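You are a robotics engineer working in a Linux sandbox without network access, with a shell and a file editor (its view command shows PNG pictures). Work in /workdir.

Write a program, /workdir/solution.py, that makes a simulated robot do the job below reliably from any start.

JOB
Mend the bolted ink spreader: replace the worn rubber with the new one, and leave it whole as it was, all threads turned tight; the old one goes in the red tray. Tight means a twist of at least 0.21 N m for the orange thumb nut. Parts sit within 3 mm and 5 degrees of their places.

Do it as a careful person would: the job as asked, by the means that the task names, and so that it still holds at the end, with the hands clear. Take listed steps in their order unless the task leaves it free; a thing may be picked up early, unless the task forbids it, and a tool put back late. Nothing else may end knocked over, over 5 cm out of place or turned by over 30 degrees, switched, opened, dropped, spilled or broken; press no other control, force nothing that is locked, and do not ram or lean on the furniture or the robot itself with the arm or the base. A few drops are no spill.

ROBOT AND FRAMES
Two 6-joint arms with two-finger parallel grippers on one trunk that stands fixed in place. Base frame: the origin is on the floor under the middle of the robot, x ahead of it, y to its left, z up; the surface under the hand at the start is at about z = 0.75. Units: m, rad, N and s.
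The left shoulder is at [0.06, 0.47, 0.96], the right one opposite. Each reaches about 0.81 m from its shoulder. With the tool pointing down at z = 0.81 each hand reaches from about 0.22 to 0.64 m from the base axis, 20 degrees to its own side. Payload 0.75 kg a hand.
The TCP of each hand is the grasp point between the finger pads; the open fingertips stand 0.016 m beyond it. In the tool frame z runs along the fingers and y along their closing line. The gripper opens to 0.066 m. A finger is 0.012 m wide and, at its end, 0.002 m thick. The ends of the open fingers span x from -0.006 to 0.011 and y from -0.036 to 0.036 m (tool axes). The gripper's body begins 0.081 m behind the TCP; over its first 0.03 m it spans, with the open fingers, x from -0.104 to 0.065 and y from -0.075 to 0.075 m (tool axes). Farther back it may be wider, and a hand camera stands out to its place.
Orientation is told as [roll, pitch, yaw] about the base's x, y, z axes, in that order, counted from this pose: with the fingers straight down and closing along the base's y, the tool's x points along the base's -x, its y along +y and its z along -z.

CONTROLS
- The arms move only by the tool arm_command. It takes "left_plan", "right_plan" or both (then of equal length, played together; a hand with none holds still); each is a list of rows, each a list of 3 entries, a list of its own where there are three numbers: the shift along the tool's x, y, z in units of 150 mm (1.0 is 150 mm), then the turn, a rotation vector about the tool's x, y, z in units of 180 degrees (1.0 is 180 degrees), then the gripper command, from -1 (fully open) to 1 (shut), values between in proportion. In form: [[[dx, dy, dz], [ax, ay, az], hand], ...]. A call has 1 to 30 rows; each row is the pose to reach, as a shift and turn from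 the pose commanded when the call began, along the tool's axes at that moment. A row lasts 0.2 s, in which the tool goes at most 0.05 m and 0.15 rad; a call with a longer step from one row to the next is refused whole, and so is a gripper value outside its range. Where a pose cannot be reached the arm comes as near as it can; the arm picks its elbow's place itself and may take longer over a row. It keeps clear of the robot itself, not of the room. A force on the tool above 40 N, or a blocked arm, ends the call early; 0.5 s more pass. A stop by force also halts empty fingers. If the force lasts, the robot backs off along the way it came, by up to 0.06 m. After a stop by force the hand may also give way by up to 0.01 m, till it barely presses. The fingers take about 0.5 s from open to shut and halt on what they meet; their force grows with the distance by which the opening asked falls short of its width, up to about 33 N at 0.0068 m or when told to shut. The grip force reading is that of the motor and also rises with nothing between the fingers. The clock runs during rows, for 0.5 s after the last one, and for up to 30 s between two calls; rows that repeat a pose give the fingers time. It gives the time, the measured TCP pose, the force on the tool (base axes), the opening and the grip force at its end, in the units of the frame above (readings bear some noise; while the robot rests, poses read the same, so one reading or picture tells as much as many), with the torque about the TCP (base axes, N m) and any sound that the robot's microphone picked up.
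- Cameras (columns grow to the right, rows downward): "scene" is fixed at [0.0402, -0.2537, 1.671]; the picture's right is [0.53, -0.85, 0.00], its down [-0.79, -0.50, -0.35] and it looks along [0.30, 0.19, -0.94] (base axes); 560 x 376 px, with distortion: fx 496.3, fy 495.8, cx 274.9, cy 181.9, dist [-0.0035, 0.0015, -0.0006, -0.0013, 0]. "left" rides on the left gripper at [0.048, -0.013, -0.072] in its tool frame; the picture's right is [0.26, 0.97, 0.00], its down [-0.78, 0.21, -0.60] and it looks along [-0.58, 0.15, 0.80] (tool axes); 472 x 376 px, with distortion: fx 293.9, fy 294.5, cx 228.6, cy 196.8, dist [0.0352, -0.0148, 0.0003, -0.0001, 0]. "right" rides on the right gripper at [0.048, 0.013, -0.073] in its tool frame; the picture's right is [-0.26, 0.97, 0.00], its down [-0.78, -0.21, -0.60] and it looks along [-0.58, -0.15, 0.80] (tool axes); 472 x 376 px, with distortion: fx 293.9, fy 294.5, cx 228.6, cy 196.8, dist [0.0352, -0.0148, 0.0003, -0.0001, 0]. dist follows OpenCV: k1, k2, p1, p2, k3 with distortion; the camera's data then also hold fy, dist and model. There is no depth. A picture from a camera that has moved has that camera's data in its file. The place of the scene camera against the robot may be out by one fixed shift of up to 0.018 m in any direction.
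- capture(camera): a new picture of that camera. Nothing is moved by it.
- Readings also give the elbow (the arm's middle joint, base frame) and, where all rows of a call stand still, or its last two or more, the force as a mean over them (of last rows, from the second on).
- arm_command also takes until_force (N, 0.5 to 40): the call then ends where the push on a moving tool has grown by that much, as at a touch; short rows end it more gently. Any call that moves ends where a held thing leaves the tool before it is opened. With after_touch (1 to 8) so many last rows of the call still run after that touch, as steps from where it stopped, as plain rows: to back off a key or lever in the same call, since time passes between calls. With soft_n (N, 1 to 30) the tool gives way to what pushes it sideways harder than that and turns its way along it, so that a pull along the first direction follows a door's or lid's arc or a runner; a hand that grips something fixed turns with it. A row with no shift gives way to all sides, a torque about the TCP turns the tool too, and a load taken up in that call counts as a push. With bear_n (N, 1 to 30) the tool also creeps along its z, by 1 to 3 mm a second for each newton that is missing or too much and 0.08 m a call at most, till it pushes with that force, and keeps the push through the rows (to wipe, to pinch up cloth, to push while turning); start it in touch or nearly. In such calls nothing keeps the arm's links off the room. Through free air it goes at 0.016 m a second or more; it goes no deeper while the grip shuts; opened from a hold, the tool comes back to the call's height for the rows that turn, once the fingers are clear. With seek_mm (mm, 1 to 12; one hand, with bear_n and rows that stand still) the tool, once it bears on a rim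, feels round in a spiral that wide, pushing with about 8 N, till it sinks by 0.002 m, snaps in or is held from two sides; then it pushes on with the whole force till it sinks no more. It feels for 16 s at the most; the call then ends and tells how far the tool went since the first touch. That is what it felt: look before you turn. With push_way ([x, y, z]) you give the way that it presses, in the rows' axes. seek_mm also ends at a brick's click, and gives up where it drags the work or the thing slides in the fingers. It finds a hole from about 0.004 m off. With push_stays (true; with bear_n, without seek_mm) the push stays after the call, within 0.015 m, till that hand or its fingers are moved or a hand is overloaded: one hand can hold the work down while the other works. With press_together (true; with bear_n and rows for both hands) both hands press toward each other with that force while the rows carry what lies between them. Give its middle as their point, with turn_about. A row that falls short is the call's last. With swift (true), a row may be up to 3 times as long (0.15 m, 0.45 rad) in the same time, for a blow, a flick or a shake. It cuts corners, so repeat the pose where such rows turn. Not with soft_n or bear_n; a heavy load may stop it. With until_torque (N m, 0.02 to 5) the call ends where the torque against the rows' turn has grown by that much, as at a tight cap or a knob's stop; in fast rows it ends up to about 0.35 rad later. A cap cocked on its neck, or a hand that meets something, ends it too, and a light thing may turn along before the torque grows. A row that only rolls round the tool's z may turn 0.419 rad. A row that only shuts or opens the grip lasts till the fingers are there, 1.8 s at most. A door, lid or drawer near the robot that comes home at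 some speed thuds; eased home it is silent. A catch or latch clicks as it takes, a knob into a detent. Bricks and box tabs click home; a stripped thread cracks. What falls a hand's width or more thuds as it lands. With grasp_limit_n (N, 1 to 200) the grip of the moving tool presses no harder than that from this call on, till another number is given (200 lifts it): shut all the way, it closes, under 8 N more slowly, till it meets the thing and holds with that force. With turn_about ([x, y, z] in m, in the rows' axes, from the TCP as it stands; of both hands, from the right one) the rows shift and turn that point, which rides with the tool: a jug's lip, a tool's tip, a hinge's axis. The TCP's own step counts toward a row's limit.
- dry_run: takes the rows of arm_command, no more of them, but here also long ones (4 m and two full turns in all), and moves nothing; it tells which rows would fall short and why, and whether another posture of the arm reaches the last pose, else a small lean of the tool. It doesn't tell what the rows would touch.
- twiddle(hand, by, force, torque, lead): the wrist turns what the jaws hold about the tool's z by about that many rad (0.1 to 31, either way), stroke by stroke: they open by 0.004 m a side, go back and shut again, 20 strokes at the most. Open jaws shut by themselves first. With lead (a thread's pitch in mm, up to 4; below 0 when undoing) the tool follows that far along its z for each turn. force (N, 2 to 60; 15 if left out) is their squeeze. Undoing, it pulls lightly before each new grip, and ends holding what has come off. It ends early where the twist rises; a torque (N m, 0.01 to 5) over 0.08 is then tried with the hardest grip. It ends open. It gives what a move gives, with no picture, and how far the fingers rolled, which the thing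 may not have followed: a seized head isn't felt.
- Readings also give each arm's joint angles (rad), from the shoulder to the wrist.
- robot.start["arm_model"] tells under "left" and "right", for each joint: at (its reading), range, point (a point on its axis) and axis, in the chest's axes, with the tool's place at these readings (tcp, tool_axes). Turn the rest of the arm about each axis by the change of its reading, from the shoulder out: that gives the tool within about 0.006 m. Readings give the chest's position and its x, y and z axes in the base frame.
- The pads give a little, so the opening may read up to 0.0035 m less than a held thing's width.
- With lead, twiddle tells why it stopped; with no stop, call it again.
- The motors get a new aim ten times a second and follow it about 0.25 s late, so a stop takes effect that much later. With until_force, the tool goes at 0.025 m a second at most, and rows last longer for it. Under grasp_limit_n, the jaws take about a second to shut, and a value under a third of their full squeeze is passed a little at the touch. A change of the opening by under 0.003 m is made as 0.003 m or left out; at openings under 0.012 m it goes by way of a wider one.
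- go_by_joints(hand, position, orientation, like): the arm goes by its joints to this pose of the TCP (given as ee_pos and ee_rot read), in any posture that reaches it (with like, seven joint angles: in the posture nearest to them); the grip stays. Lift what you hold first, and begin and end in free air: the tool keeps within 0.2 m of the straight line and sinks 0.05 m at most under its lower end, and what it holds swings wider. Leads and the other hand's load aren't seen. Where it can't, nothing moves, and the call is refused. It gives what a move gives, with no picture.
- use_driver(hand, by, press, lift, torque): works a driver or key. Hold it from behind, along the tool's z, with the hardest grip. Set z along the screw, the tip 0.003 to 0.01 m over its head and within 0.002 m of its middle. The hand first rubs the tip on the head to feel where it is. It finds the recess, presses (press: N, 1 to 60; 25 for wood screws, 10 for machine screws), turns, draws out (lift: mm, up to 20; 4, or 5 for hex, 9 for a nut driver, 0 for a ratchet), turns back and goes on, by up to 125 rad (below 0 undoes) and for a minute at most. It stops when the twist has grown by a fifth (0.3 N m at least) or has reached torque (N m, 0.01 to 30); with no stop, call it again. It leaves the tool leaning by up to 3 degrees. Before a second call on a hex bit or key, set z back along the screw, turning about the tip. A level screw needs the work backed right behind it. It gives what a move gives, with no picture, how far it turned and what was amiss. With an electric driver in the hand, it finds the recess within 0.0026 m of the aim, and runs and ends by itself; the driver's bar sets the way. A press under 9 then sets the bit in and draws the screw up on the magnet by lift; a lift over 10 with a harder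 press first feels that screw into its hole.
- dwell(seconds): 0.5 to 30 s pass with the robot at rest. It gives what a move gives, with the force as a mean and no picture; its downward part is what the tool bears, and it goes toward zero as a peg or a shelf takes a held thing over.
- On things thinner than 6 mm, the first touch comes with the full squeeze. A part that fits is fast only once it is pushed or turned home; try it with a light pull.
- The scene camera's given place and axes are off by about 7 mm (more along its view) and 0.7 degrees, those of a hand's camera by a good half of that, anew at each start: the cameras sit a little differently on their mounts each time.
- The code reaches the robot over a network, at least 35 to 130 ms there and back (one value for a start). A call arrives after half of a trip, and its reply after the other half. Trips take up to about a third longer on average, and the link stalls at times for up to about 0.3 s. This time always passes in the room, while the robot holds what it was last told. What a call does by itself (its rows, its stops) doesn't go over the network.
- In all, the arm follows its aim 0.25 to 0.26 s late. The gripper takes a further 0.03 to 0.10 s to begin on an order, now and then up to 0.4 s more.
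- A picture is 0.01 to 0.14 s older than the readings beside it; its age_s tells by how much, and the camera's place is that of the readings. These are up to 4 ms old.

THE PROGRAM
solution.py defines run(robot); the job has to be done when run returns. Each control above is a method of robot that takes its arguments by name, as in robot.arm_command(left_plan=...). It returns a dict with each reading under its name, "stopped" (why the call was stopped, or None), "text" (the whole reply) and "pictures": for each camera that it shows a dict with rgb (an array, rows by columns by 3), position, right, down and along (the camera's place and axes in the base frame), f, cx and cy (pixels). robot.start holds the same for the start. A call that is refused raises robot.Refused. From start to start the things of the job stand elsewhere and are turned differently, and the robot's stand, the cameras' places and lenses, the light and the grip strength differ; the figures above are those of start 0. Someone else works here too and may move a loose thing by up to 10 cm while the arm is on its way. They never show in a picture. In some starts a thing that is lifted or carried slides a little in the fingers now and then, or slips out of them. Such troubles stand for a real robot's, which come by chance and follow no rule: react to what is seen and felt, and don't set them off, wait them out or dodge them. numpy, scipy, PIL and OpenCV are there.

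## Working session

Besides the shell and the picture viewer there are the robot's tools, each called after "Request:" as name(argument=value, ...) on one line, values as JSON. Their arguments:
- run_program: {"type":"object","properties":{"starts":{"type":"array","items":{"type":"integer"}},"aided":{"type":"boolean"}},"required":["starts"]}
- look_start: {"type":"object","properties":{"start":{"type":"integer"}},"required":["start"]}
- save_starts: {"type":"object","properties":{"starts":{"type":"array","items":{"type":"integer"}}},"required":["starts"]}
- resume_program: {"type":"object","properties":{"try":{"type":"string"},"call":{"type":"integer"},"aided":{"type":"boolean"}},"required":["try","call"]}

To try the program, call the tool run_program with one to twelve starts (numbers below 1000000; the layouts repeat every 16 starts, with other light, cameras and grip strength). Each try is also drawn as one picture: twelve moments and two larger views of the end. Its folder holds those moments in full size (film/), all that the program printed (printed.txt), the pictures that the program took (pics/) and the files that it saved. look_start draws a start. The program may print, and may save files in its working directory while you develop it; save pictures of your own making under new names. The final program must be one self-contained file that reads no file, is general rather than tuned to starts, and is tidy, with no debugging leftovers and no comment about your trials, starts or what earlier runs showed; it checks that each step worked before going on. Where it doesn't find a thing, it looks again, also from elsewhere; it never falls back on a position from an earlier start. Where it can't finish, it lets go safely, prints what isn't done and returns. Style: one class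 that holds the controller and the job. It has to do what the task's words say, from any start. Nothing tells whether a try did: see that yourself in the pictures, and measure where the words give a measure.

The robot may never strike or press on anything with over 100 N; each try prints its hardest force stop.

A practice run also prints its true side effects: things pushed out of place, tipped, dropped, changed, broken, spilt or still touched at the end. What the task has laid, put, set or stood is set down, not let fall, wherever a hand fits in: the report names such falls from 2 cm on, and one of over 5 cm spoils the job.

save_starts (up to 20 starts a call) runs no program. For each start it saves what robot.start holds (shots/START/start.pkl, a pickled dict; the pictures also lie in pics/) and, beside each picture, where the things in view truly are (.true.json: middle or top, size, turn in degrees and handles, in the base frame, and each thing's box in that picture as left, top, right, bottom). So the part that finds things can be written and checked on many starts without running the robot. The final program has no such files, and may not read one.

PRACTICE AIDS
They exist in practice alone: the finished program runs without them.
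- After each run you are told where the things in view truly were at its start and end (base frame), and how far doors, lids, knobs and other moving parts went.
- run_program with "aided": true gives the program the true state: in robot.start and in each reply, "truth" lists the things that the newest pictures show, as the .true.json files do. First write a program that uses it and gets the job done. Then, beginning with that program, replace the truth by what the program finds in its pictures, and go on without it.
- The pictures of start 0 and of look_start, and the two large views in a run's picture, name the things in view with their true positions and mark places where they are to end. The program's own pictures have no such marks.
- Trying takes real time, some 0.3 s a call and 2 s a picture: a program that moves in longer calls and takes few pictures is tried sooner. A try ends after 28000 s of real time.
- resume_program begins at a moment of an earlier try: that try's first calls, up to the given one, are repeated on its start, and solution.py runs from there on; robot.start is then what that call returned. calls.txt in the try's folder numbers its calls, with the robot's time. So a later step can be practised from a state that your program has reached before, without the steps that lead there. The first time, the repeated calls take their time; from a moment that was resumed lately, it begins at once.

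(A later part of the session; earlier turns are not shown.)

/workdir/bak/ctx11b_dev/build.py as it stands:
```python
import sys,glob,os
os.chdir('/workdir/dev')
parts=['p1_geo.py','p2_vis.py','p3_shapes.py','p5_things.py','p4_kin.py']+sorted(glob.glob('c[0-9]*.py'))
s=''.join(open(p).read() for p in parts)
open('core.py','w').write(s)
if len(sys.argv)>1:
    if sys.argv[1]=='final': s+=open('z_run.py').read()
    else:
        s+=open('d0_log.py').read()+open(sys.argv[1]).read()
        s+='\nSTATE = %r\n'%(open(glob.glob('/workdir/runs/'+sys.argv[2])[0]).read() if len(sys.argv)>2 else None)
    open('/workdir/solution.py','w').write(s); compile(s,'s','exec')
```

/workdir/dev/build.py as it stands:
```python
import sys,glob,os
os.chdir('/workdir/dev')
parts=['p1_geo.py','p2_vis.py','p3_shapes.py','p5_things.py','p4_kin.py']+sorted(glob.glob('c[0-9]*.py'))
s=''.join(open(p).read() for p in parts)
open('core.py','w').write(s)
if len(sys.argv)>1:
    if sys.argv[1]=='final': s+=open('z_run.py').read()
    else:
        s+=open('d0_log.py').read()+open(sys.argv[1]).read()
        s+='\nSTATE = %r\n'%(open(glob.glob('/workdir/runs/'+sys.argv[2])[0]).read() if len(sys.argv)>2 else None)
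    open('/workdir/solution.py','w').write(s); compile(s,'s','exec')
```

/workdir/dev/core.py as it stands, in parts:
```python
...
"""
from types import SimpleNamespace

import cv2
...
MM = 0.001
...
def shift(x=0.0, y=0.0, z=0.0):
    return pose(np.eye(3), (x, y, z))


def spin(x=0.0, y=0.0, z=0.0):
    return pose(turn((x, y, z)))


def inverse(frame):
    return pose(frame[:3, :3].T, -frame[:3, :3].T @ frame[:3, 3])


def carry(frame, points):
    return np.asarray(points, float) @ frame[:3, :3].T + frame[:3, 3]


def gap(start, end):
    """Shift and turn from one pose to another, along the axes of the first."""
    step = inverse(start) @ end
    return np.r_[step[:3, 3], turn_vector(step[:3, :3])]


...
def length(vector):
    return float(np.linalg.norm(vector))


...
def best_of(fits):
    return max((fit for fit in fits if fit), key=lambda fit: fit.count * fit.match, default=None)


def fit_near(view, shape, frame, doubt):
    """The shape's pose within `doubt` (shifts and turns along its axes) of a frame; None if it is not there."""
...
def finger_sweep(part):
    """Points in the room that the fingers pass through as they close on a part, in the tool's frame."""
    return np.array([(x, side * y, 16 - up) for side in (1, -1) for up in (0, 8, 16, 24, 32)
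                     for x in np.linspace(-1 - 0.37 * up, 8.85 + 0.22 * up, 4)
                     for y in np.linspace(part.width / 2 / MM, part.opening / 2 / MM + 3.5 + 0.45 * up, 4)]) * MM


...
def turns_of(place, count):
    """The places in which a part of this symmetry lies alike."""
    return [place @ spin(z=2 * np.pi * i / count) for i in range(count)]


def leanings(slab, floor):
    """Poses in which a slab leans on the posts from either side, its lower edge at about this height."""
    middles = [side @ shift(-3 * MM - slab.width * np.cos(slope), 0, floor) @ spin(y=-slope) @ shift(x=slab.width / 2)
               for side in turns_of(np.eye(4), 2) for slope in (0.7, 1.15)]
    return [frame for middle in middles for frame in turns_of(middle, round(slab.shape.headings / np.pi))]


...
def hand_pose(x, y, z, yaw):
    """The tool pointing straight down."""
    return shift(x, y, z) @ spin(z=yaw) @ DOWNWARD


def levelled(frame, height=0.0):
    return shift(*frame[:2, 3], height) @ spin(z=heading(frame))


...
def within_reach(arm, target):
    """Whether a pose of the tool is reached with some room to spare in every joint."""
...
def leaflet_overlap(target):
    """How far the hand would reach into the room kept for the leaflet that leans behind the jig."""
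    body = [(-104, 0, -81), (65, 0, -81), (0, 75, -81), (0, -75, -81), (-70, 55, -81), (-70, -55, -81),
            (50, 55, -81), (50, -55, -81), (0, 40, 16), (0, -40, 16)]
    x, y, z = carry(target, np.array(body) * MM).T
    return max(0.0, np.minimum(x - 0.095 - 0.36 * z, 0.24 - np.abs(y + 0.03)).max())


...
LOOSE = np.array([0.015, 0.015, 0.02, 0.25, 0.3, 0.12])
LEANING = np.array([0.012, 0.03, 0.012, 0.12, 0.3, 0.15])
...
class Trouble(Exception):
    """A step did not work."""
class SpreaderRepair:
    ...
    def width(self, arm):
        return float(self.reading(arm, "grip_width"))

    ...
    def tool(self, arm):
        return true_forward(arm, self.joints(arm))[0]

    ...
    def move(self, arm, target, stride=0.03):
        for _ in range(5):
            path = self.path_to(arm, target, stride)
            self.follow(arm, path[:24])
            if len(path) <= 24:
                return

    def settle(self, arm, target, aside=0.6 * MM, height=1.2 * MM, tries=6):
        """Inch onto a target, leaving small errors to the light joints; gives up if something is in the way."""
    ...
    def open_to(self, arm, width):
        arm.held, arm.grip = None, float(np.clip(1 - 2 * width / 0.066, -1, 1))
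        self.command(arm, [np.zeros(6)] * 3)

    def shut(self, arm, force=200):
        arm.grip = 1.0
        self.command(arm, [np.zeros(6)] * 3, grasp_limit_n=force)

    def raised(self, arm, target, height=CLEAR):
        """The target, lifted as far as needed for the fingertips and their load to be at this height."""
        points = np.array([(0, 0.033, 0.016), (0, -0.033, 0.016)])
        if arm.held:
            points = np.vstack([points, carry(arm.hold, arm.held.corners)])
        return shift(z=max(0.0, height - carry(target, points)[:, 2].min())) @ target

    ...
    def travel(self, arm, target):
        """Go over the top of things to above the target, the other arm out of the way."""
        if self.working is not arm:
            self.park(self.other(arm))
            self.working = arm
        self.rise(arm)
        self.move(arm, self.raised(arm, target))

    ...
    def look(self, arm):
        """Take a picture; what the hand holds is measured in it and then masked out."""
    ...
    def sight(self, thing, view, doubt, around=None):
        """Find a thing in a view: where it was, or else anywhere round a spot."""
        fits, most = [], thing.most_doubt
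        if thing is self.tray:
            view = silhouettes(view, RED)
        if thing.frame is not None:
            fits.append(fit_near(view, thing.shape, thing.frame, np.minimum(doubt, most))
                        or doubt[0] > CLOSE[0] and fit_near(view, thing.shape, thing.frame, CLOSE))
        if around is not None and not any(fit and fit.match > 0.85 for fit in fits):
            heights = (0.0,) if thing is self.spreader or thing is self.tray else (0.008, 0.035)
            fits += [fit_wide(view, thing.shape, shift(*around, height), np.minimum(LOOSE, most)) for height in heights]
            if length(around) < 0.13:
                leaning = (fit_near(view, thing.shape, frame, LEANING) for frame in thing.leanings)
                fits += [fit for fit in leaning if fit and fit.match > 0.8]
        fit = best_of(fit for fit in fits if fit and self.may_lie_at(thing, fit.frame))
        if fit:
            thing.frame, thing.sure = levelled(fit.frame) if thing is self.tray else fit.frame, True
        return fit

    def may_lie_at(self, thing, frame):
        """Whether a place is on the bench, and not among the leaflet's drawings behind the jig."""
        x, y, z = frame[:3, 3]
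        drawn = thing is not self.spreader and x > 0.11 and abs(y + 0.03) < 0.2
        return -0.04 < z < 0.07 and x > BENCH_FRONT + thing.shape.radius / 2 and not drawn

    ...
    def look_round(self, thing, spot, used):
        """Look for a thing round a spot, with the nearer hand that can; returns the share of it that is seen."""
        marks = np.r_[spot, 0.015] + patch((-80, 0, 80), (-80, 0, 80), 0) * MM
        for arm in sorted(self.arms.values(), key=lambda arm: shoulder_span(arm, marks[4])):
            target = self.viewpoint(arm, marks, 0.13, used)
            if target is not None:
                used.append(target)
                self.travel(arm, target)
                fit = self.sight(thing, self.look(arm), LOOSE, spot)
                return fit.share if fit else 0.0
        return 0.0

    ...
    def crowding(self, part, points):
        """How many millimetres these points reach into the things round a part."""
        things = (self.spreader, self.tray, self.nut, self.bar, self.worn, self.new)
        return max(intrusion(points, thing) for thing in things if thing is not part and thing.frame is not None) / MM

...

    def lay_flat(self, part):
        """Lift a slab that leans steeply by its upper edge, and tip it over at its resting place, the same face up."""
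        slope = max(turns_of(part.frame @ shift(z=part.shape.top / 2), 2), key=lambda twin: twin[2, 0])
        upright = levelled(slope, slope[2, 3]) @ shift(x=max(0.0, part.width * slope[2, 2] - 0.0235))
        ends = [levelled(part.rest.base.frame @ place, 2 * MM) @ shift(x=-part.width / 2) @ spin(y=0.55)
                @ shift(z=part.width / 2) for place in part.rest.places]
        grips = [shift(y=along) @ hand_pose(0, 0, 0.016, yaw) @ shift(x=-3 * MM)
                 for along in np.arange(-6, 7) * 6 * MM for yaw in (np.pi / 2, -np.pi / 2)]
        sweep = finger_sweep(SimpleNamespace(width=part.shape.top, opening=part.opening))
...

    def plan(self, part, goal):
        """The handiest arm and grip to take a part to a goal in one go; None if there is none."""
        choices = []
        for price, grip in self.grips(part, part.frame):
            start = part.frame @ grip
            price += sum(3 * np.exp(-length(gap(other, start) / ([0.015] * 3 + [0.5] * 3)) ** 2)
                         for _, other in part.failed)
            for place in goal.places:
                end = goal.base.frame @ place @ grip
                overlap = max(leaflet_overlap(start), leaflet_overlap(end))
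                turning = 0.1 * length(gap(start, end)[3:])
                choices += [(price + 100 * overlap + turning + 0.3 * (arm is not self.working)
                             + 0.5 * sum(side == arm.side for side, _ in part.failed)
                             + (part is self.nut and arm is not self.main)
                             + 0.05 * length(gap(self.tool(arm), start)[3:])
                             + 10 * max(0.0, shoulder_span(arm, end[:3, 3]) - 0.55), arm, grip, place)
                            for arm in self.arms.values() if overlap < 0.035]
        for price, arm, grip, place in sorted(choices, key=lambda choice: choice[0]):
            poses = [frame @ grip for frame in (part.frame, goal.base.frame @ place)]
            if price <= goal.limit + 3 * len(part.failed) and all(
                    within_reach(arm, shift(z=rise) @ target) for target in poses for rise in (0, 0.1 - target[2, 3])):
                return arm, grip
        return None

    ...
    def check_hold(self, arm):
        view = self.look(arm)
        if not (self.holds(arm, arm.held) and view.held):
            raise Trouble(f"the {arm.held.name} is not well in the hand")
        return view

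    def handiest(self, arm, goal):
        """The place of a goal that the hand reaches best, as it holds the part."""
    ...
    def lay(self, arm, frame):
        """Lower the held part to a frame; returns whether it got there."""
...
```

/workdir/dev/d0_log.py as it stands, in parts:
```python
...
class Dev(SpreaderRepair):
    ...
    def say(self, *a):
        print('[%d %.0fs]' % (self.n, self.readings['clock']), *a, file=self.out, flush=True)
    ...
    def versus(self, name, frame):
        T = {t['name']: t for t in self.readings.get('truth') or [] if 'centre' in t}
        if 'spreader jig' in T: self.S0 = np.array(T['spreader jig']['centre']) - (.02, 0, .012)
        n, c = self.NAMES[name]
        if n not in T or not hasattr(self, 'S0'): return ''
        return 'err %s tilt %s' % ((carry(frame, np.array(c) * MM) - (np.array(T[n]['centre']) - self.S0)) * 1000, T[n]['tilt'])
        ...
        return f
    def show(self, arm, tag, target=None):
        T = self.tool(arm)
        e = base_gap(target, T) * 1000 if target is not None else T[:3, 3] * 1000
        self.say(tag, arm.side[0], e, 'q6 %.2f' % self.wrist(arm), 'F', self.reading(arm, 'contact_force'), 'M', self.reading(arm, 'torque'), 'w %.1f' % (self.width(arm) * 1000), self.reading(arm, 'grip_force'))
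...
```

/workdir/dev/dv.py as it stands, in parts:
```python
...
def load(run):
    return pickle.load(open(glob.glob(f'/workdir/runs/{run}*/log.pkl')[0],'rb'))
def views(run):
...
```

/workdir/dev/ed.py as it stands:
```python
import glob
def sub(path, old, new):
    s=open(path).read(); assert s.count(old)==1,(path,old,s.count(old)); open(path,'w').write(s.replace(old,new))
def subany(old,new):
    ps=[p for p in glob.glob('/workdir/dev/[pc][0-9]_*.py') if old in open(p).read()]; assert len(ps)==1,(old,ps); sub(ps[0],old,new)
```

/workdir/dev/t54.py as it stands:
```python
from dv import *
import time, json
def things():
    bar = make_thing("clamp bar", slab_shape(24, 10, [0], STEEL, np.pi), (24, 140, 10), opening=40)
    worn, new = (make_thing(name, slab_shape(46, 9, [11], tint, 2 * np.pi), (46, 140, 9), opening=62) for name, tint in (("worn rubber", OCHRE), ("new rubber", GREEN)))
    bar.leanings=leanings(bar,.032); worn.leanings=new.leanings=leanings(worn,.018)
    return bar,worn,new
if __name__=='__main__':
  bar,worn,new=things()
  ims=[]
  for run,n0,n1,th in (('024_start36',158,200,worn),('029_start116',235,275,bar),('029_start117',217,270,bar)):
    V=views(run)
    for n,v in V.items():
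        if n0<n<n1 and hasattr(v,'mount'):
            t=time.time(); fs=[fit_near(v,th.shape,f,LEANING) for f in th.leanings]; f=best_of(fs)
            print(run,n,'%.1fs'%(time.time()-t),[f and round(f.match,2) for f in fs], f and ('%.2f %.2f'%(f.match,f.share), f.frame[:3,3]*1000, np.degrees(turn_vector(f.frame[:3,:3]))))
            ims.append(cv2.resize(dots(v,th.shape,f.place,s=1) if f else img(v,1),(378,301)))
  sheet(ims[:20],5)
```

View /workdir/v/a.png

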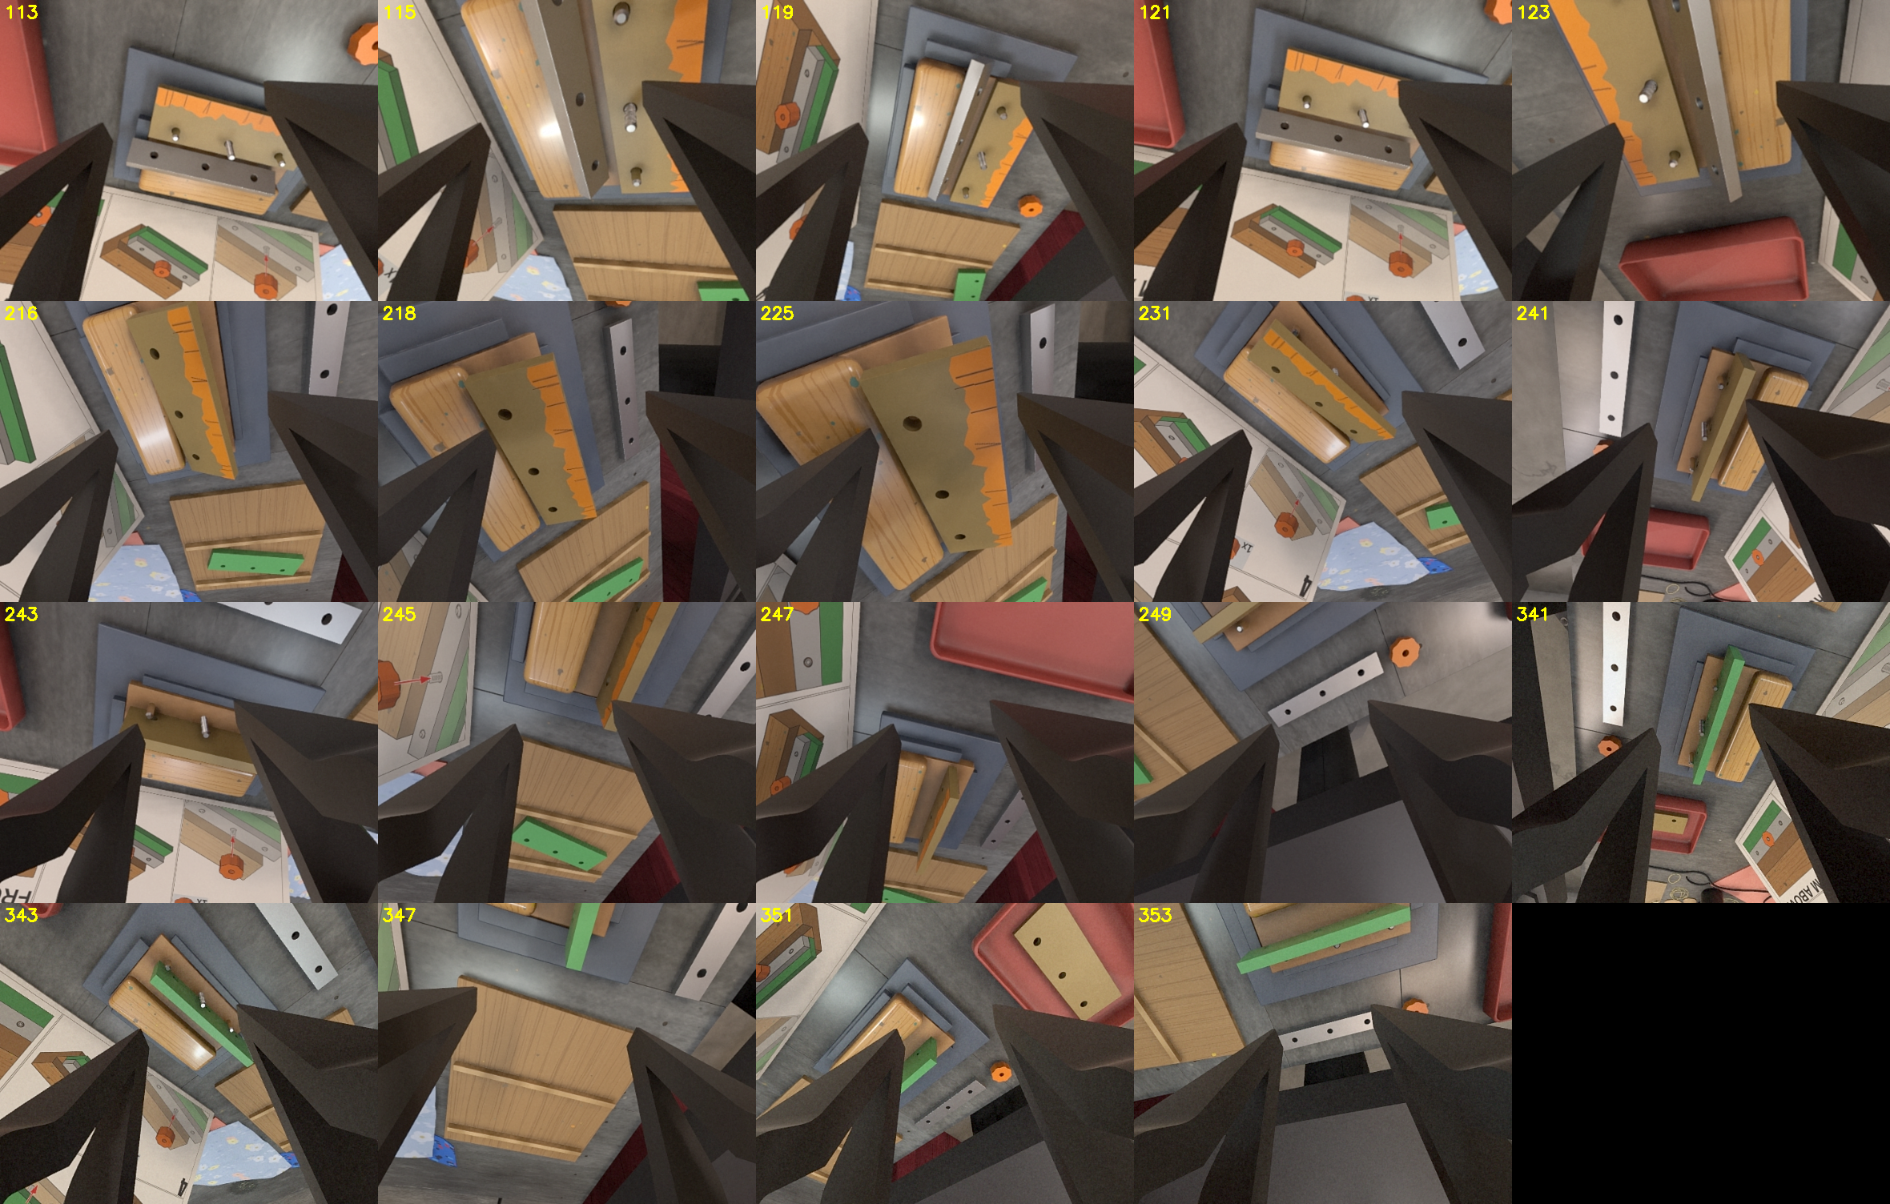

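```bash
cd /workdir/dev; cat > t56.py <<'EOF'
from dv import *
import re
for run in sorted(glob.glob('/workdir/runs/045_*')):
    L=None
    for line in open(run+'/dev.txt'):
        if 'LAY_FLAT' in line:
            n0=int(line[1:].split()[0]); L=L or load(os.path.basename(run))
            print(os.path.basename(run), line.strip()[:120])
            k0=next((n for n,c,k,r in L if n>n0 and 'grasp_limit_n' in k),None)
            out=[]
            for n,c,k,r in L:
                if k0 and k0<=n<k0+9 and c=='arm_command':
                    s='left' if 'left_plan' in k else 'right'
                    out.append('%d: w%.1f f%.0f z%.0f F%.0f%s'%(n,r[s+'_grip_width']*1000,r[s+'_grip_force'],r[s+'_ee_pos'][2]*1000-766,length(r[s+'_contact_force']),' STOP' if r['stopped'] else ''))
            print('    ',' | '.join(out))
EOF
python3 t56.py; cd ..; grep -E "sight|TROUBLE|PLAN|DROP|LAY_FLAT|FLAT|shut|held|settle" runs/045_start188/dev.txt | awk -F'[][ ]' '$2>=166 && $2<=240' | cut -c1-170
```

```text
045_start188 [108 211s] LAY_FLAT clamp bar [-10.23  12.63  41.36] [ -0.5  -45.06  -3.14]
     114: w16.1 f10 z48 F4 | 115: w9.9 f10 z98 F5 | 116: w9.4 f33 z98 F1 | 117: w9.4 f33 z87 F5 | 118: w9.4 f34 z24 F2 | 119: w9.4 f33 z27 F2 | 120: w9.4 f33 z27 F4 | 121: w9.6 f33 z21 F8 | 122: w21.6 f0 z20 F3
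045_start188 [189 343s] LAY_FLAT worn rubber [ 10.58 -15.11  44.82] [ 6.56 39.64 -2.51]
     194: w19.5 f9 z51 F5 | 195: w9.1 f16 z67 F2 STOP | 196: w8.8 f15 z67 F1 | 197: w39.8 f0 z67 F3 | 198: w39.8 f0 z188 F7 | 200: w39.8 f0 z190 F1 | 202: w39.8 f0 z224 F0
045_start188 [207 399s] LAY_FLAT worn rubber [ 8.16 -2.93 34.9 ] [-123.24    2.57 -126.86]
     223: w8.3 f23 z42 F3 | 224: w8.3 f23 z94 F5 | 225: w8.3 f22 z94 F3 | 226: w8.3 f22 z88 F3 | 227: w8.3 f23 z83 F3 | 228: w8.3 f22 z80 F3 | 229: w8.3 f23 z42 F2 | 230: w8.3 f23 z42 F1 | 231: w8.3 f22 z42 F1
045_start188 [218 420s] LAY_FLAT worn rubber [12.07 -1.05 37.79] [ 0.65 63.4   0.7 ]
     223: w8.3 f23 z42 F3 | 224: w8.3 f23 z94 F5 | 225: w8.3 f22 z94 F3 | 226: w8.3 f22 z88 F3 | 227: w8.3 f23 z83 F3 | 228: w8.3 f22 z80 F3 | 229: w8.3 f23 z42 F2 | 230: w8.3 f23 z42 F1 | 231: w8.3 f22 z42 F1
045_start188 [331 648s] LAY_FLAT new rubber [12.62 14.43 42.41] [-0.35 48.02  1.06]
     336: w18.7 f10 z51 F5 | 337: w8.6 f10 z73 F3 STOP | 338: w8.6 f10 z73 F4 | 339: w39.5 f0 z73 F4 | 340: w39.5 f0 z185 F7 | 342: w39.5 f0 z193 F1 | 344: w39.5 f0 z224 F1
045_start189 [231 483s] LAY_FLAT worn rubber [13.11  4.79 46.15] [-7.27 36.98  1.41]
     236: w17.3 f10 z52 F4 | 237: w9.1 f12 z71 F1 STOP | 238: w8.9 f11 z71 F2 | 239: w40.1 f0 z71 F2 | 240: w40.1 f0 z156 F4 | 242: w40.1 f0 z133 F1 | 244: w40.1 f0 z125 F5
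045_start193 [133 279s] LAY_FLAT clamp bar [18.46 -1.9  32.3 ] [-0.   38.67  0.02]
     138: w17.1 f9 z37 F11 | 139: w9.9 f13 z74 F2 | 140: w9.6 f32 z76 F6 | 141: w9.6 f33 z80 F2 | 142: w9.6 f33 z26 F2 | 143: w9.6 f33 z26 F1 | 144: w9.6 f33 z26 F1 | 145: w21.6 f0 z24 F3 | 146: w21.6 f0 z47 F2
045_start193 [188 374s] LAY_FLAT worn rubber [-9.79  1.38 40.3 ] [ -0.46 -63.29  -0.91]
     194: w8.7 f15 z42 F5 | 195: w8.4 f14 z91 F7 | 196: w8.4 f13 z91 F7 | 197: w8.4 f14 z80 F4 | 198: w8.4 f14 z21 F5 | 199: w8.4 f14 z24 F5 | 200: w8.4 f14 z15 F6 | 201: w20.4 f0 z16 F7 | 202: w20.4 f0 z46 F4
045_start193 [258 512s] LAY_FLAT new rubber [-15.14  -0.01  31.79] [  0.25 -55.77   0.08]
     263: w17.7 f10 z33 F3 | 264: w8.1 f13 z84 F2 | 265: w8.1 f14 z84 F1 | 266: w8.1 f13 z78 F1 | 267: w8.1 f14 z26 F2 | 268: w8.1 f14 z26 F6 | 269: w8.4 f13 z16 F9 | 270: w20.4 f0 z16 F1 | 271: w20.4 f0 z45 F5
045_start195 [202 377s] LAY_FLAT new rubber [-15.02  -1.34  32.  ] [ -0.23 -56.15  -0.09]
     207: w18.2 f10 z35 F3 | 208: w8.0 f24 z87 F2 | 209: w8.0 f23 z88 F2 | 210: w8.0 f23 z80 F7 | 211: w8.0 f23 z36 F5 | 212: w8.0 f23 z33 F3 | 213: w8.0 f23 z23 F9 | 214: w20.0 f0 z21 F2 | 215: w20.0 f0 z46 F1
045_start196 [157 292s] LAY_FLAT worn rubber [-16.95  -1.45  31.06] [ -0.66 -52.89  -1.44]
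     161: w18.0 f10 z35 F5 | 162: w7.7 f22 z52 F1 STOP | 163: w7.7 f21 z52 F2 | 164: w40.0 f0 z51 F5 | 165: w40.0 f0 z63 F4 | 166: w40.0 f0 z128 F2 | 168: w40.0 f0 z159 F6 | 169: w40.0 f0 z156 F0
045_start196 [186 386s] LAY_FLAT worn rubber [-8.27  9.13 37.01] [-125.61    1.11  127.62]
     194: w10.5 f13 z41 F4 | 195: w8.1 f22 z94 F8 | 196: w7.7 f22 z94 F7 | 197: w7.7 f22 z69 F2 | 198: w7.7 f22 z27 F5 | 199: w7.7 f22 z24 F1 | 200: w7.7 f21 z10 F4 | 201: w20.1 f0 z10 F1 | 202: w19.8 f0 z42 F6
045_start196 [294 618s] LAY_FLAT new rubber [-9.01 10.66 39.88] [  0.53 -62.68   0.85]
     300: w8.4 f19 z42 F6 | 301: w8.4 f19 z93 F8 | 302: w8.4 f19 z93 F8 | 303: w8.4 f19 z77 F1 | 304: w8.4 f19 z24 F1 | 305: w8.4 f19 z11 F4 | 306: w20.1 f0 z12 F4 | 307: w20.1 f0 z40 F5 | 308: w66.0 f0 z40 F4
045_start196 [433 933s] LAY_FLAT clamp bar [-12.23  14.59  45.44] [  0.41 -52.91  -1.45]
     439: w9.6 f16 z47 F5 | 440: w0.0 f5 z83 F2 STOP | 441: w0.0 f5 z83 F2 | 442: w40.0 f0 z83 F3 | 443: w40.0 f0 z157 F4 | 445: w40.0 f0 z159 F2 | 447: w40.0 f0 z161 F5
045_start196 [460 1013s] LAY_FLAT clamp bar [-14.08  15.88  40.74] [ -3.21 -60.65   1.5 ]
     467: w9.9 f19 z40 F5 | 468: w9.9 f19 z92 F5 | 469: w9.6 f33 z94 F6 | 470: w9.6 f33 z94 F5 | 471: w39.7 f0 z94 F1 | 472: w39.7 f0 z193 F1 | 473: w39.7 f0 z218 F2 | 474: w40.0 f0 z151 F2
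045_start198 [178 317s] LAY_FLAT worn rubber [-13.44 -13.61  36.07] [  1.15 -56.9   -5.27]
     184: w17.4 f9 z38 F4 | 185: w8.3 f22 z92 F3 | 186: w8.3 f23 z92 F1 | 187: w8.3 f22 z80 F4 | 188: w8.3 f22 z24 F3 | 189: w8.3 f22 z28 F3 | 190: w8.3 f22 z19 F9 | 191: w20.3 f0 z18 F1 | 192: w20.3 f0 z45 F2
045_start198 [266 508s] LAY_FLAT new rubber [-15.04   1.57  31.72] [ -0.01 -55.42   0.42]
     271: w19.0 f10 z34 F3 | 272: w8.1 f17 z85 F4 | 273: w8.1 f17 z85 F3 | 274: w8.1 f17 z81 F1 | 275: w8.1 f18 z30 F2 | 276: w8.1 f17 z30 F6 | 277: w8.1 f17 z29 F9 | 278: w8.8 f33 z27 F21 | 279: w20.8 f0 z12 F2
045_start199 [250 456s] LAY_FLAT clamp bar [-58.5   -2.23   6.91] [  0.39 -34.17  -0.19]
     257: w16.8 f10 z16 F5 | 258: w0.6 f0 z62 F5 | 259: w0.6 f0 z62 F5 | 260: w0.6 f0 z62 F5 | 261: w39.5 f0 z62 F2 | 262: w39.5 f0 z68 F2 | 263: w39.5 f0 z162 F8 | 265: w39.5 f0 z70 F3
[166 306s] DROP ('worn rubber', 6) at [17.76 -8.6  60.  ] lies (array([20., -9., 52.]), 22)
[166 306s] TROUBLE dropped worn rubber (array([20., -9., 52.]), 22)
[170 311s]   sight worn rubber 0.93 0.89 1.00 [18.02 -8.8  47.66] [ 1.2  21.8  -8.19] err [-0.32 -0.01 -0.17] tilt 22
[170 311s] PLAN worn rubber -> red tray ('right', array([  0. , -37. ,  17.5]), array([ 0.,  0., -1.]), array([-0., -1.,  0.]))
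[173 321s]   sight worn rubber 0.91 0.91 1.00 [17.72 -8.53 47.39] [ 1.74 22.18 -8.  ] err [-0.59  0.22 -0.45] tilt 22
[176 325s] settle x1 r [-0.66  0.34 -1.67 -1.18 -0.35  1.89] q6 -0.76 F [ 2.   0.8 -2.2] M [-0.05  0.01  0.02] w 61.6 0.0
[181 332s] settle x4 r [ 0.98  0.19  2.26  6.36 -5.74 -4.04] q6 -0.76 F [ 0.1 -0.3  9.6] M [-0.14 -0.25 -0.01] w 61.1 0.1
[182 332s]   sight worn rubber 0.89 0.89 1.00 [17.73 -8.57 47.25] [ 1.86 22.07 -8.05] err [-0.59  0.17 -0.58] tilt 22
[183 334s] shut r [ 19.92 -46.02  65.21] q6 -0.76 F [2.6 0.3 3.8] M [ 0.13  0.14 -0.03] w 43.4 32.9
[184 336s] arm_command {} STOP: stopped in row 7 (right hand): the held thing left the tool; the commanded pose is now the measured one | right joints allow a turn about 
[184 336s] TROUBLE the right arm was stopped: stopped in row 7 (right hand): the held thing left the tool; the commanded pose is now the measured one
[189 343s]   sight worn rubber 0.91 0.85 1.00 [ 10.58 -15.11  44.82] [ 6.56 39.64 -2.51] err [0.43 0.35 0.26] tilt 40
[189 343s] LAY_FLAT worn rubber [ 10.58 -15.11  44.82] [ 6.56 39.64 -2.51]
[191 354s] settle x0 r [0.69 0.47 0.97 3.41 0.83 1.86] q6 2.52 F [-0.3  0.9 -0.3] M [ 0.04  0.   -0.02] w 61.9 0.1
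[193 357s] settle x1 r [-0.09 -0.46 -0.35  0.55  1.59 -5.07] q6 2.53 F [-2.  -2.4 -1.6] M [ 0.07 -0.02  0.  ] w 61.9 0.0
[194 361s] shut r [  5.2  -20.26  65.28] q6 2.54 F [ 1.  -0.5  4.7] M [-0.01 -0.02 -0.06] w 19.5 9.1
[195 363s] arm_command {} STOP: stopped in row 4 (right hand): the held thing left the tool; the commanded pose is now the measured one | right joints allow a turn about 
[195 363s] TROUBLE the right arm was stopped: stopped in row 4 (right hand): the held thing left the tool; the commanded pose is now the measured one
[199 368s]   sight worn rubber NONE
[201 376s]   sight worn rubber NONE
[204 389s]   sight worn rubber NONE
[207 399s]   sight worn rubber 0.90 0.54 1.00 [ 8.16 -2.93 34.9 ] [-123.24    2.57 -126.86] err [  4.66  12.15 -12.97] tilt 90
[207 399s] LAY_FLAT worn rubber [ 8.16 -2.93 34.9 ] [-123.24    2.57 -126.86]
[213 414s] settle x4 r [ 3.28 -0.44  2.59  5.79 -6.46 -1.47] q6 1.38 F [ 6.   3.2 10.8] M [-0.38  0.14  0.09] w 61.9 0.0
[214 416s] TROUBLE the right arm was stopped: stopped in row 6 (right hand): the force on the tool passed its limit at 48 N (the readings are from after the stop); the co
[218 420s]   sight worn rubber 0.92 0.92 1.00 [12.07 -1.05 37.79] [ 0.65 63.4   0.7 ] err [ 6.1  14.93 -8.19] tilt 90
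[218 420s] LAY_FLAT worn rubber [12.07 -1.05 37.79] [ 0.65 63.4   0.7 ]
[220 428s] settle x0 r [ 0.82  0.59  0.63  3.33  3.71 -6.04] q6 2.47 F [-0.6 -0.1 -0.2] M [ 0.1  -0.08 -0.01] w 61.6 0.1
[222 432s] settle x1 r [-0.    0.37  0.61  2.28 -3.87 -0.72] q6 2.47 F [1.7 1.6 0.2] M [-0.03  0.04  0.  ] w 61.6 0.1
[223 436s] shut r [ 16.24 -15.67  56.15] q6 2.47 F [1.5 3.  0.7] M [-0.08  0.05  0.  ] w 8.3 22.6
[225 441s] shut r [ 17.84 -18.2  108.03] q6 2.46 F [ 2.3  2.2 -1.4] M [-0.06  0.1   0.  ] w 8.3 22.5
[230 457s] settle x1 r [ 0.81 -0.48 13.09 -5.33  1.6  -0.43] q6 -2.81 F [0.  0.7 1.2] M [-0.1   0.03 -0.1 ] w 8.3 22.9
[235 463s] FLAT (array([-63.,   9.,  13.]), 159)
[240 480s]   sight worn rubber 0.98 0.98 1.00 [-61.21   8.89  10.01] [-33.81  -0.26 176.32] err [ 0.12 -0.12  1.19] tilt 159
```

```bash
cd /workdir/dev; cat > /tmp/ed4.py <<'EOF'
import sys; sys.path.insert(0,'/workdir/dev')
from ed import *
subany('''    """Poses in which a slab leans on the posts from either side, its lower edge at about this height."""
    middles = [side @ shift(-3 * MM - slab.width * np.cos(slope), 0, floor) @ spin(y=-slope) @ shift(x=slab.width / 2)
               for side in turns_of(np.eye(4), 2) for slope in (0.7, 1.15)]
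''','''    """Poses in which a slab leans on the posts from either side, with its foot near this height, or on the handle."""
    props = [shift(-3 * MM, 0, floor), shift(3 * MM, 0, floor) @ spin(z=np.pi), shift(0.042, 0, 0.025)]
    middles = [prop @ shift(x=-slab.width * np.cos(slope)) @ spin(y=-slope) @ shift(x=slab.width / 2)
               for prop in props for slope in (0.7, 1.15)]
''')
s=open('/workdir/dev/c3_hand.py').read()
a=s.index('    def lay_flat'); b=s.index('    def plan(')
new='''    def plan_tipping(self, part, upright):
        """The arm, its grip on a slab that is to stand upright here, and the slab's aslant pose at its resting place."""
        ends = [levelled(part.rest.base.frame @ place, 2 * MM) @ shift(x=-part.width / 2) @ spin(y=0.55)
                @ shift(z=part.width / 2) for place in part.rest.places]
        grips = [shift(y=along) @ hand_pose(0, 0, 0.014, yaw) @ shift(x=-3 * MM)
                 for along in np.arange(-6, 7) * 6 * MM for yaw in (np.pi / 2, -np.pi / 2)]
        sweep = finger_sweep(SimpleNamespace(width=part.shape.top, opening=part.opening))
        choices = [(abs(grip[1, 3]) / 0.02 + self.crowding(part, carry(upright @ grip, sweep))
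                    + 100 * leaflet_overlap(upright @ grip) + 0.1 * length(gap(upright, end)[3:])
                    + 0.3 * (arm is not self.working), arm, grip, end)
                   for arm in self.arms.values() for grip in grips for end in ends]
        for _, arm, grip, end in sorted(choices, key=lambda choice: choice[0]):
            if all(within_reach(arm, shift(z=rise) @ frame @ grip) for frame in (upright, end) for rise in (0, 0.06)):
                return arm, grip, end
        raise Trouble(f"the {part.name} is out of reach")

    def lay_flat(self, part):
        """Lift a slab that leans steeply by its upper edge, and tip it over at its resting place, the same face up."""
        slope = max(turns_of(part.frame @ shift(z=part.shape.top / 2), 2), key=lambda twin: twin[2, 0])
        upright = levelled(slope, slope[2, 3]) @ shift(x=max(0.0, part.width * slope[2, 2] - 0.0235))
        part.sure = False
        arm, grip, end = self.plan_tipping(part, upright)
        target, lift = upright @ grip, shift(z=0.055)
        self.travel(arm, target)
        self.open_to(arm, part.opening)
        self.settle(arm, self.raised(arm, target), 1.5 * MM, 3 * MM)
        self.move(arm, target, 7 * MM)
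        self.settle(arm, target, 1.5 * MM, 2 * MM, tries=2)
        self.shut(arm, 20)
        with suppress(Trouble):  # as the slab swings upright the fingers close further, which can stop the arm
            self.move(arm, shift(z=0.025) @ target, 5 * MM)
        self.shut(arm)
        self.move(arm, lift @ target, 7 * MM)
        if self.width(arm) < 4 * MM:
            raise Trouble(f"the {part.name} was not gripped")
        self.move(arm, lift @ levelled(end, upright[2, 3]) @ grip)
        arm.hold, part.frame = inverse(grip), levelled(end, part.rest.places[0][2, 3])
        self.lay(arm, end)
        self.open_to(arm, self.width(arm) + 0.012)
        self.move(arm, self.tool(arm) @ shift(z=-0.035), 7 * MM)
        self.open_to(arm, 0.066)

'''
open('/workdir/dev/c3_hand.py','w').write(s[:a]+new+s[b:])
subany('from types import SimpleNamespace\n','from contextlib import suppress\nfrom types import SimpleNamespace\n')
EOF
python3 /tmp/ed4.py; python3 build.py e30.py; awk 'length>120' core.py
cat > t57.py <<'EOF'
from t54 import *
bar,worn,new=things()
for run,n0,n1,th in (('045_start194',108,135,bar),('045_start193',111,135,bar),('045_start196',390,435,bar),('045_start189',238,275,worn)):
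    V=views(run)
    for n,v in V.items():
        if n0<n<n1 and hasattr(v,'mount'):
            t=time.time(); fs=[fit_near(v,th.shape,f,LEANING) for f in th.leanings]; f=best_of(fs)
            print(run,n,[f and float(round(f.match,2)) for f in fs], *(('%.2f %.2f'%(f.match,f.share), f.frame[:3,3]*1000, f.frame[:3,2]) if f else ()))
EOF
python3 t57.py; grep -E "sight|TROUBLE|DROP" ../runs/045_start196/dev.txt | awk -F'[][ ]' '$2>=389 && $2<=480' | cut -c1-170
```

```text
        """The arm, its grip on a slab that is to stand upright here, and the slab's aslant pose at its resting place."""
045_start194 113 [None, None, None, None, 0.84, 0.84] 0.84 0.84 [ 33.75 -13.25  35.32] [-0.88 -0.01  0.48]
045_start194 115 [None, None, None, None, None, None]
045_start194 119 [None, None, None, None, None, None]
045_start194 121 [None, None, None, None, 0.86, 0.86] 0.86 0.86 [ 34.16 -13.03  35.39] [-0.88 -0.01  0.47]
045_start194 123 [None, None, None, None, None, None]
045_start194 127 [None, None, None, None, None, None]
045_start194 129 [None, None, None, None, 0.86, 0.86] 0.86 0.86 [ 34.08 -13.04  35.38] [-0.88 -0.01  0.47]
045_start194 131 [None, None, None, None, None, None]
045_start193 114 [None, None, 0.72, None, 0.85, 0.85] 0.85 0.85 [32.38 -2.31 34.98] [-0.81 -0.    0.58]
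045_start193 116 [None, None, None, None, 0.84, None] 0.84 0.50 [32.63 -3.45 35.05] [-0.79  0.01  0.62]
045_start193 120 [None, None, 0.7, None, 0.86, 0.86] 0.86 0.86 [32.72 -2.46 34.59] [-0.79 -0.01  0.61]
045_start193 122 [None, None, None, None, 0.86, 0.86] 0.86 0.86 [32.77 -2.31 33.54] [-0.8  0.   0.6]
045_start193 124 [None, None, None, None, None, None]
045_start193 128 [None, None, None, None, 0.92, 0.92] 0.92 0.38 [32.15 -1.24 33.19] [-0.8  -0.01  0.6 ]
045_start193 131 [None, 0.69, None, None, 0.87, 0.86] 0.87 0.87 [34.45 -4.03 33.52] [-0.77  0.01  0.64]
045_start193 133 [None, None, 0.78, 0.79, 0.84, 0.84] 0.84 0.84 [32.1  -1.89 34.59] [-0.8  0.   0.6]
045_start196 395 [0.78, 0.78, None, None, None, None] 0.78 0.65 [-10.    13.89  43.37] [-0.84  0.01  0.54]
045_start196 397 [None, None, None, None, None, None]
045_start196 399 [None, None, None, None, None, None]
045_start196 402 [0.8, 0.8, None, None, None, None] 0.80 0.80 [-9.97 15.11 43.5 ] [-0.83  0.01  0.55]
045_start196 406 [None, None, None, None, None, None]
045_start196 408 [0.78, None, None, None, None, None] 0.78 0.32 [-11.31  11.51  38.05] [-0.82  0.01  0.57]
045_start196 411 [None, None, None, None, None, None]
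045_start196 414 [None, None, None, None, None, None]
045_start196 417 [None, None, None, None, None, None]
045_start196 420 [None, None, None, None, None, None]
045_start196 423 [None, None, None, None, None, None]
045_start196 425 [0.93, 0.93, None, None, None, None] 0.93 0.43 [-11.16  14.79  43.81] [-0.8 -0.   0.6]
045_start196 429 [None, None, None, None, None, None]
045_start196 431 [None, None, None, None, None, None]
045_start196 433 [0.95, None, None, None, None, None] 0.95 0.95 [-6.04  6.28 31.14] [-0.83  0.01  0.55]
045_start189 241 [None, None, None, None, None, None, None, None, None, None, None, None]
045_start189 243 [None, None, None, None, None, None, None, None, None, None, None, None]
045_start189 245 [None, None, None, None, None, None, None, None, None, None, None, None]
045_start189 247 [None, None, None, None, None, None, None, None, None, None, None, None]
045_start189 249 [None, None, None, None, None, None, None, None, None, None, None, None]
045_start189 251 [None, None, None, None, None, None, None, None, None, None, None, None]
045_start189 254 [None, None, None, None, None, None, None, None, None, None, None, None]
045_start189 258 [None, None, None, None, None, None, None, None, None, None, None, None]
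045_start189 261 [None, None, None, None, None, None, None, None, None, None, None, None]
045_start189 264 [None, None, None, None, None, None, None, None, None, None, None, None]
045_start189 267 [None, None, None, None, None, None, None, None, None, None, None, None]
045_start189 269 [None, None, None, None, None, None, None, None, None, None, None, 0.86] 0.86 0.34 [17.63  2.46 46.12] [-1.    0.    0.02]
045_start189 271 [None, None, None, None, None, None, None, None, None, None, None, 0.71] 0.71 0.71 [14.93  1.73 47.86] [-1.    0.02  0.01]
045_start189 273 [None, None, None, None, None, None, None, None, None, None, None, None]
[389 786s] DROP ('clamp bar', 8) at [-8.17 14.01 60.  ] lies (array([-14.,  14.,  46.]), 55)
[389 786s] TROUBLE dropped clamp bar (array([-14.,  14.,  46.]), 55)
[395 802s]   sight clamp bar NONE
[397 810s]   sight clamp bar NONE
[399 817s]   sight clamp bar NONE
[402 828s]   sight clamp bar NONE
[406 843s]   sight clamp bar NONE
[408 852s]   sight clamp bar NONE
[411 862s]   sight clamp bar NONE
[414 872s]   sight clamp bar NONE
[417 879s]   sight clamp bar NONE
[420 887s]   sight clamp bar NONE
[423 897s]   sight clamp bar NONE
[425 904s]   sight clamp bar 0.93 0.43 1.00 [-11.16  14.79  43.81] [  0.41 -53.45  -0.62] err [-1.17  0.78  0.79] tilt 55
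[429 920s]   sight clamp bar NONE
[431 926s]   sight clamp bar 0.68 0.16 1.00 [-9.41 14.18 43.92] [  0.73 -53.61  -1.37] err [0.57 0.18 0.88] tilt 55
[433 933s]   sight clamp bar 0.86 0.86 0.97 [-12.23  14.59  45.44] [  0.41 -52.91  -1.45] err [-2.22  0.62  2.46] tilt 55
[440 947s] TROUBLE the left arm was stopped: stopped in row 6 (left hand): the held thing left the tool; the commanded pose is now the measured one
[444 952s]   sight clamp bar NONE
[446 960s]   sight clamp bar NONE
[448 966s]   sight clamp bar NONE
[452 983s]   sight clamp bar NONE
[455 994s]   sight clamp bar NONE
[457 1002s]   sight clamp bar NONE
[460 1013s]   sight clamp bar 0.76 0.74 1.00 [-14.08  15.88  40.74] [ -3.21 -60.65   1.5 ] err [ 1.56  0.05 -2.81] tilt 97
[469 1039s] TROUBLE a place is out of the right arm's reach
[475 1056s]   sight clamp bar 0.79 0.47 1.00 [-64.03   9.97  -1.52] [-1.42 -5.13 -2.27] err [ 0.53  1.11 -1.54] tilt 180
[477 1063s]   sight clamp bar 0.83 0.83 1.00 [-64.57  12.31   3.97] [ 0.94 -0.22 -1.92] err [0.41 3.23 3.97] tilt 180
```

```bash
cd /workdir/dev; cat > /tmp/ed5.py <<'EOF'
import sys; sys.path.insert(0,'/workdir/dev')
from ed import *
subany('''"""The arm, its grip on a slab that is to stand upright here, and the slab's aslant pose at its resting place."""''','''"""An arm and a grip for a slab that is to stand upright here, and its tilted pose at its resting place."""''')
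subany('fit and fit.match > 0.8]','fit and fit.match > 0.75]')
EOF
python3 /tmp/ed5.py; python3 build.py e30.py; awk 'length>120' core.py
cat > t58.py <<'EOF'
from t54 import *
bar,worn,new=things(); N=0
for run in sys.argv[1:]:
    V=views(run); L=load(run)
    held={n for n,c,k,r in L if c=='capture' and 'covered2' in r.get('state',{})}
    for n,v in V.items():
        if n>25 and hasattr(v,'mount') and n not in held and length(v.camera[:2,3])<.13:
            N+=1
            for th in (bar,worn,new):
                f=best_of(fit_near(v,th.shape,f,LEANING) for f in th.leanings)
                if f and f.match>.72 and abs(f.frame[2,0])>.2: print(run,n,th.name,'%.2f %.2f'%(f.match,f.share), f.frame[:3,3]*1000, f.frame[:3,2],flush=True)
print(N,'views')
EOF
(OMP_NUM_THREADS=1 python3 t58.py 042_start160 042_start161 042_start164 > /tmp/a1.txt &  OMP_NUM_THREADS=1 python3 t58.py 042_start170 042_start172 042_start174 > /tmp/a2.txt; wait); cat /tmp/a1.txt /tmp/a2.txt
```

```text
042_start160 86 clamp bar 0.81 0.81 [-4.54 -0.43 36.33] [0.53 0.   0.85]
042_start160 235 clamp bar 0.73 0.71 [-3.33  0.81 36.35] [0.58 0.   0.81]
042_start161 98 clamp bar 0.80 0.79 [ 4.2  -0.29 34.25] [-0.45 -0.01  0.89]
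042_start161 128 clamp bar 0.87 0.56 [-15.32  -3.5   51.62] [-0.88 -0.01  0.48]
042_start164 86 clamp bar 0.73 0.68 [-6.02 -0.88 35.73] [0.65 0.01 0.76]
042_start164 229 clamp bar 0.76 0.76 [ 4.54 -1.54 35.59] [-0.55 -0.01  0.83]
63 views
042_start170 87 clamp bar 0.73 0.69 [-4.85  0.06 36.51] [0.62 0.01 0.78]
042_start170 266 clamp bar 0.75 0.72 [-5.63 -1.23 36.71] [0.61 0.   0.79]
042_start172 199 worn rubber 0.75 0.75 [18.35 -0.53 42.87] [ 0.95 -0.    0.32]
042_start172 235 clamp bar 0.89 0.88 [ 2.29  0.27 34.11] [-0.29 -0.01  0.96]
042_start172 348 worn rubber 0.92 0.51 [16.63 15.93 41.21] [ 0.94 -0.01  0.35]
042_start174 94 clamp bar 0.74 0.72 [-4.33  0.97 35.73] [0.59 0.   0.81]
69 views
```

```bash
cd /workdir/dev; cat > /tmp/ed6.py <<'EOF'
import sys; sys.path.insert(0,'/workdir/dev')
from ed import *
subany('''            if length(around) < 0.13:
                leaning = (fit_near(view, thing.shape, frame, LEANING) for frame in thing.leanings)
                fits += [fit for fit in leaning if fit and fit.match > 0.75]
''','')
subany('''    def may_lie_at(self, thing, frame):
''','''    def sight_leaning(self, thing, view, rival):
        """Find a slab leaning on the spreader, if that fits the view clearly better than a rival fit does."""
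        least = max(0.77, rival.match + 0.04) if rival else 0.77
        fits = (fit_near(view, thing.shape, frame, LEANING) for frame in thing.leanings)
        fit = best_of(fit for fit in fits if fit and fit.match > least and fit.share > 0.6)
        if fit:
            thing.frame = fit.frame
        return fit

    def may_lie_at(self, thing, frame):
''')
subany('''                fit = self.sight(thing, self.look(arm), LOOSE, spot)
                return fit.share if fit else 0.0
''','''                view = self.look(arm)
                fit = self.sight(thing, view, LOOSE, spot)
                if length(spot) < 0.13 and not (fit and fit.match > 0.85):
                    fit = self.sight_leaning(thing, view, fit) or fit
                return fit.share if fit else 0.0
''')
sub('/workdir/dev/d0_log.py','''    def show(self''','''    def sight_leaning(self, thing, view, rival):
        f = super().sight_leaning(thing, view, rival)
        self.say('  sight leaning', thing.name, *(['%.2f %.2f' % (f.match, f.share), f.frame[:3, 3] * 1000, f.frame[:3, 2], self.versus(thing.name, f.frame)] if f else ['NONE']))
        return f
    def show(self''')
EOF
python3 /tmp/ed6.py; python3 build.py e30.py; awk 'length>120' core.py; python3 -m pyflakes core.py 2>/dev/null | head
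```

```text
(no output)
```

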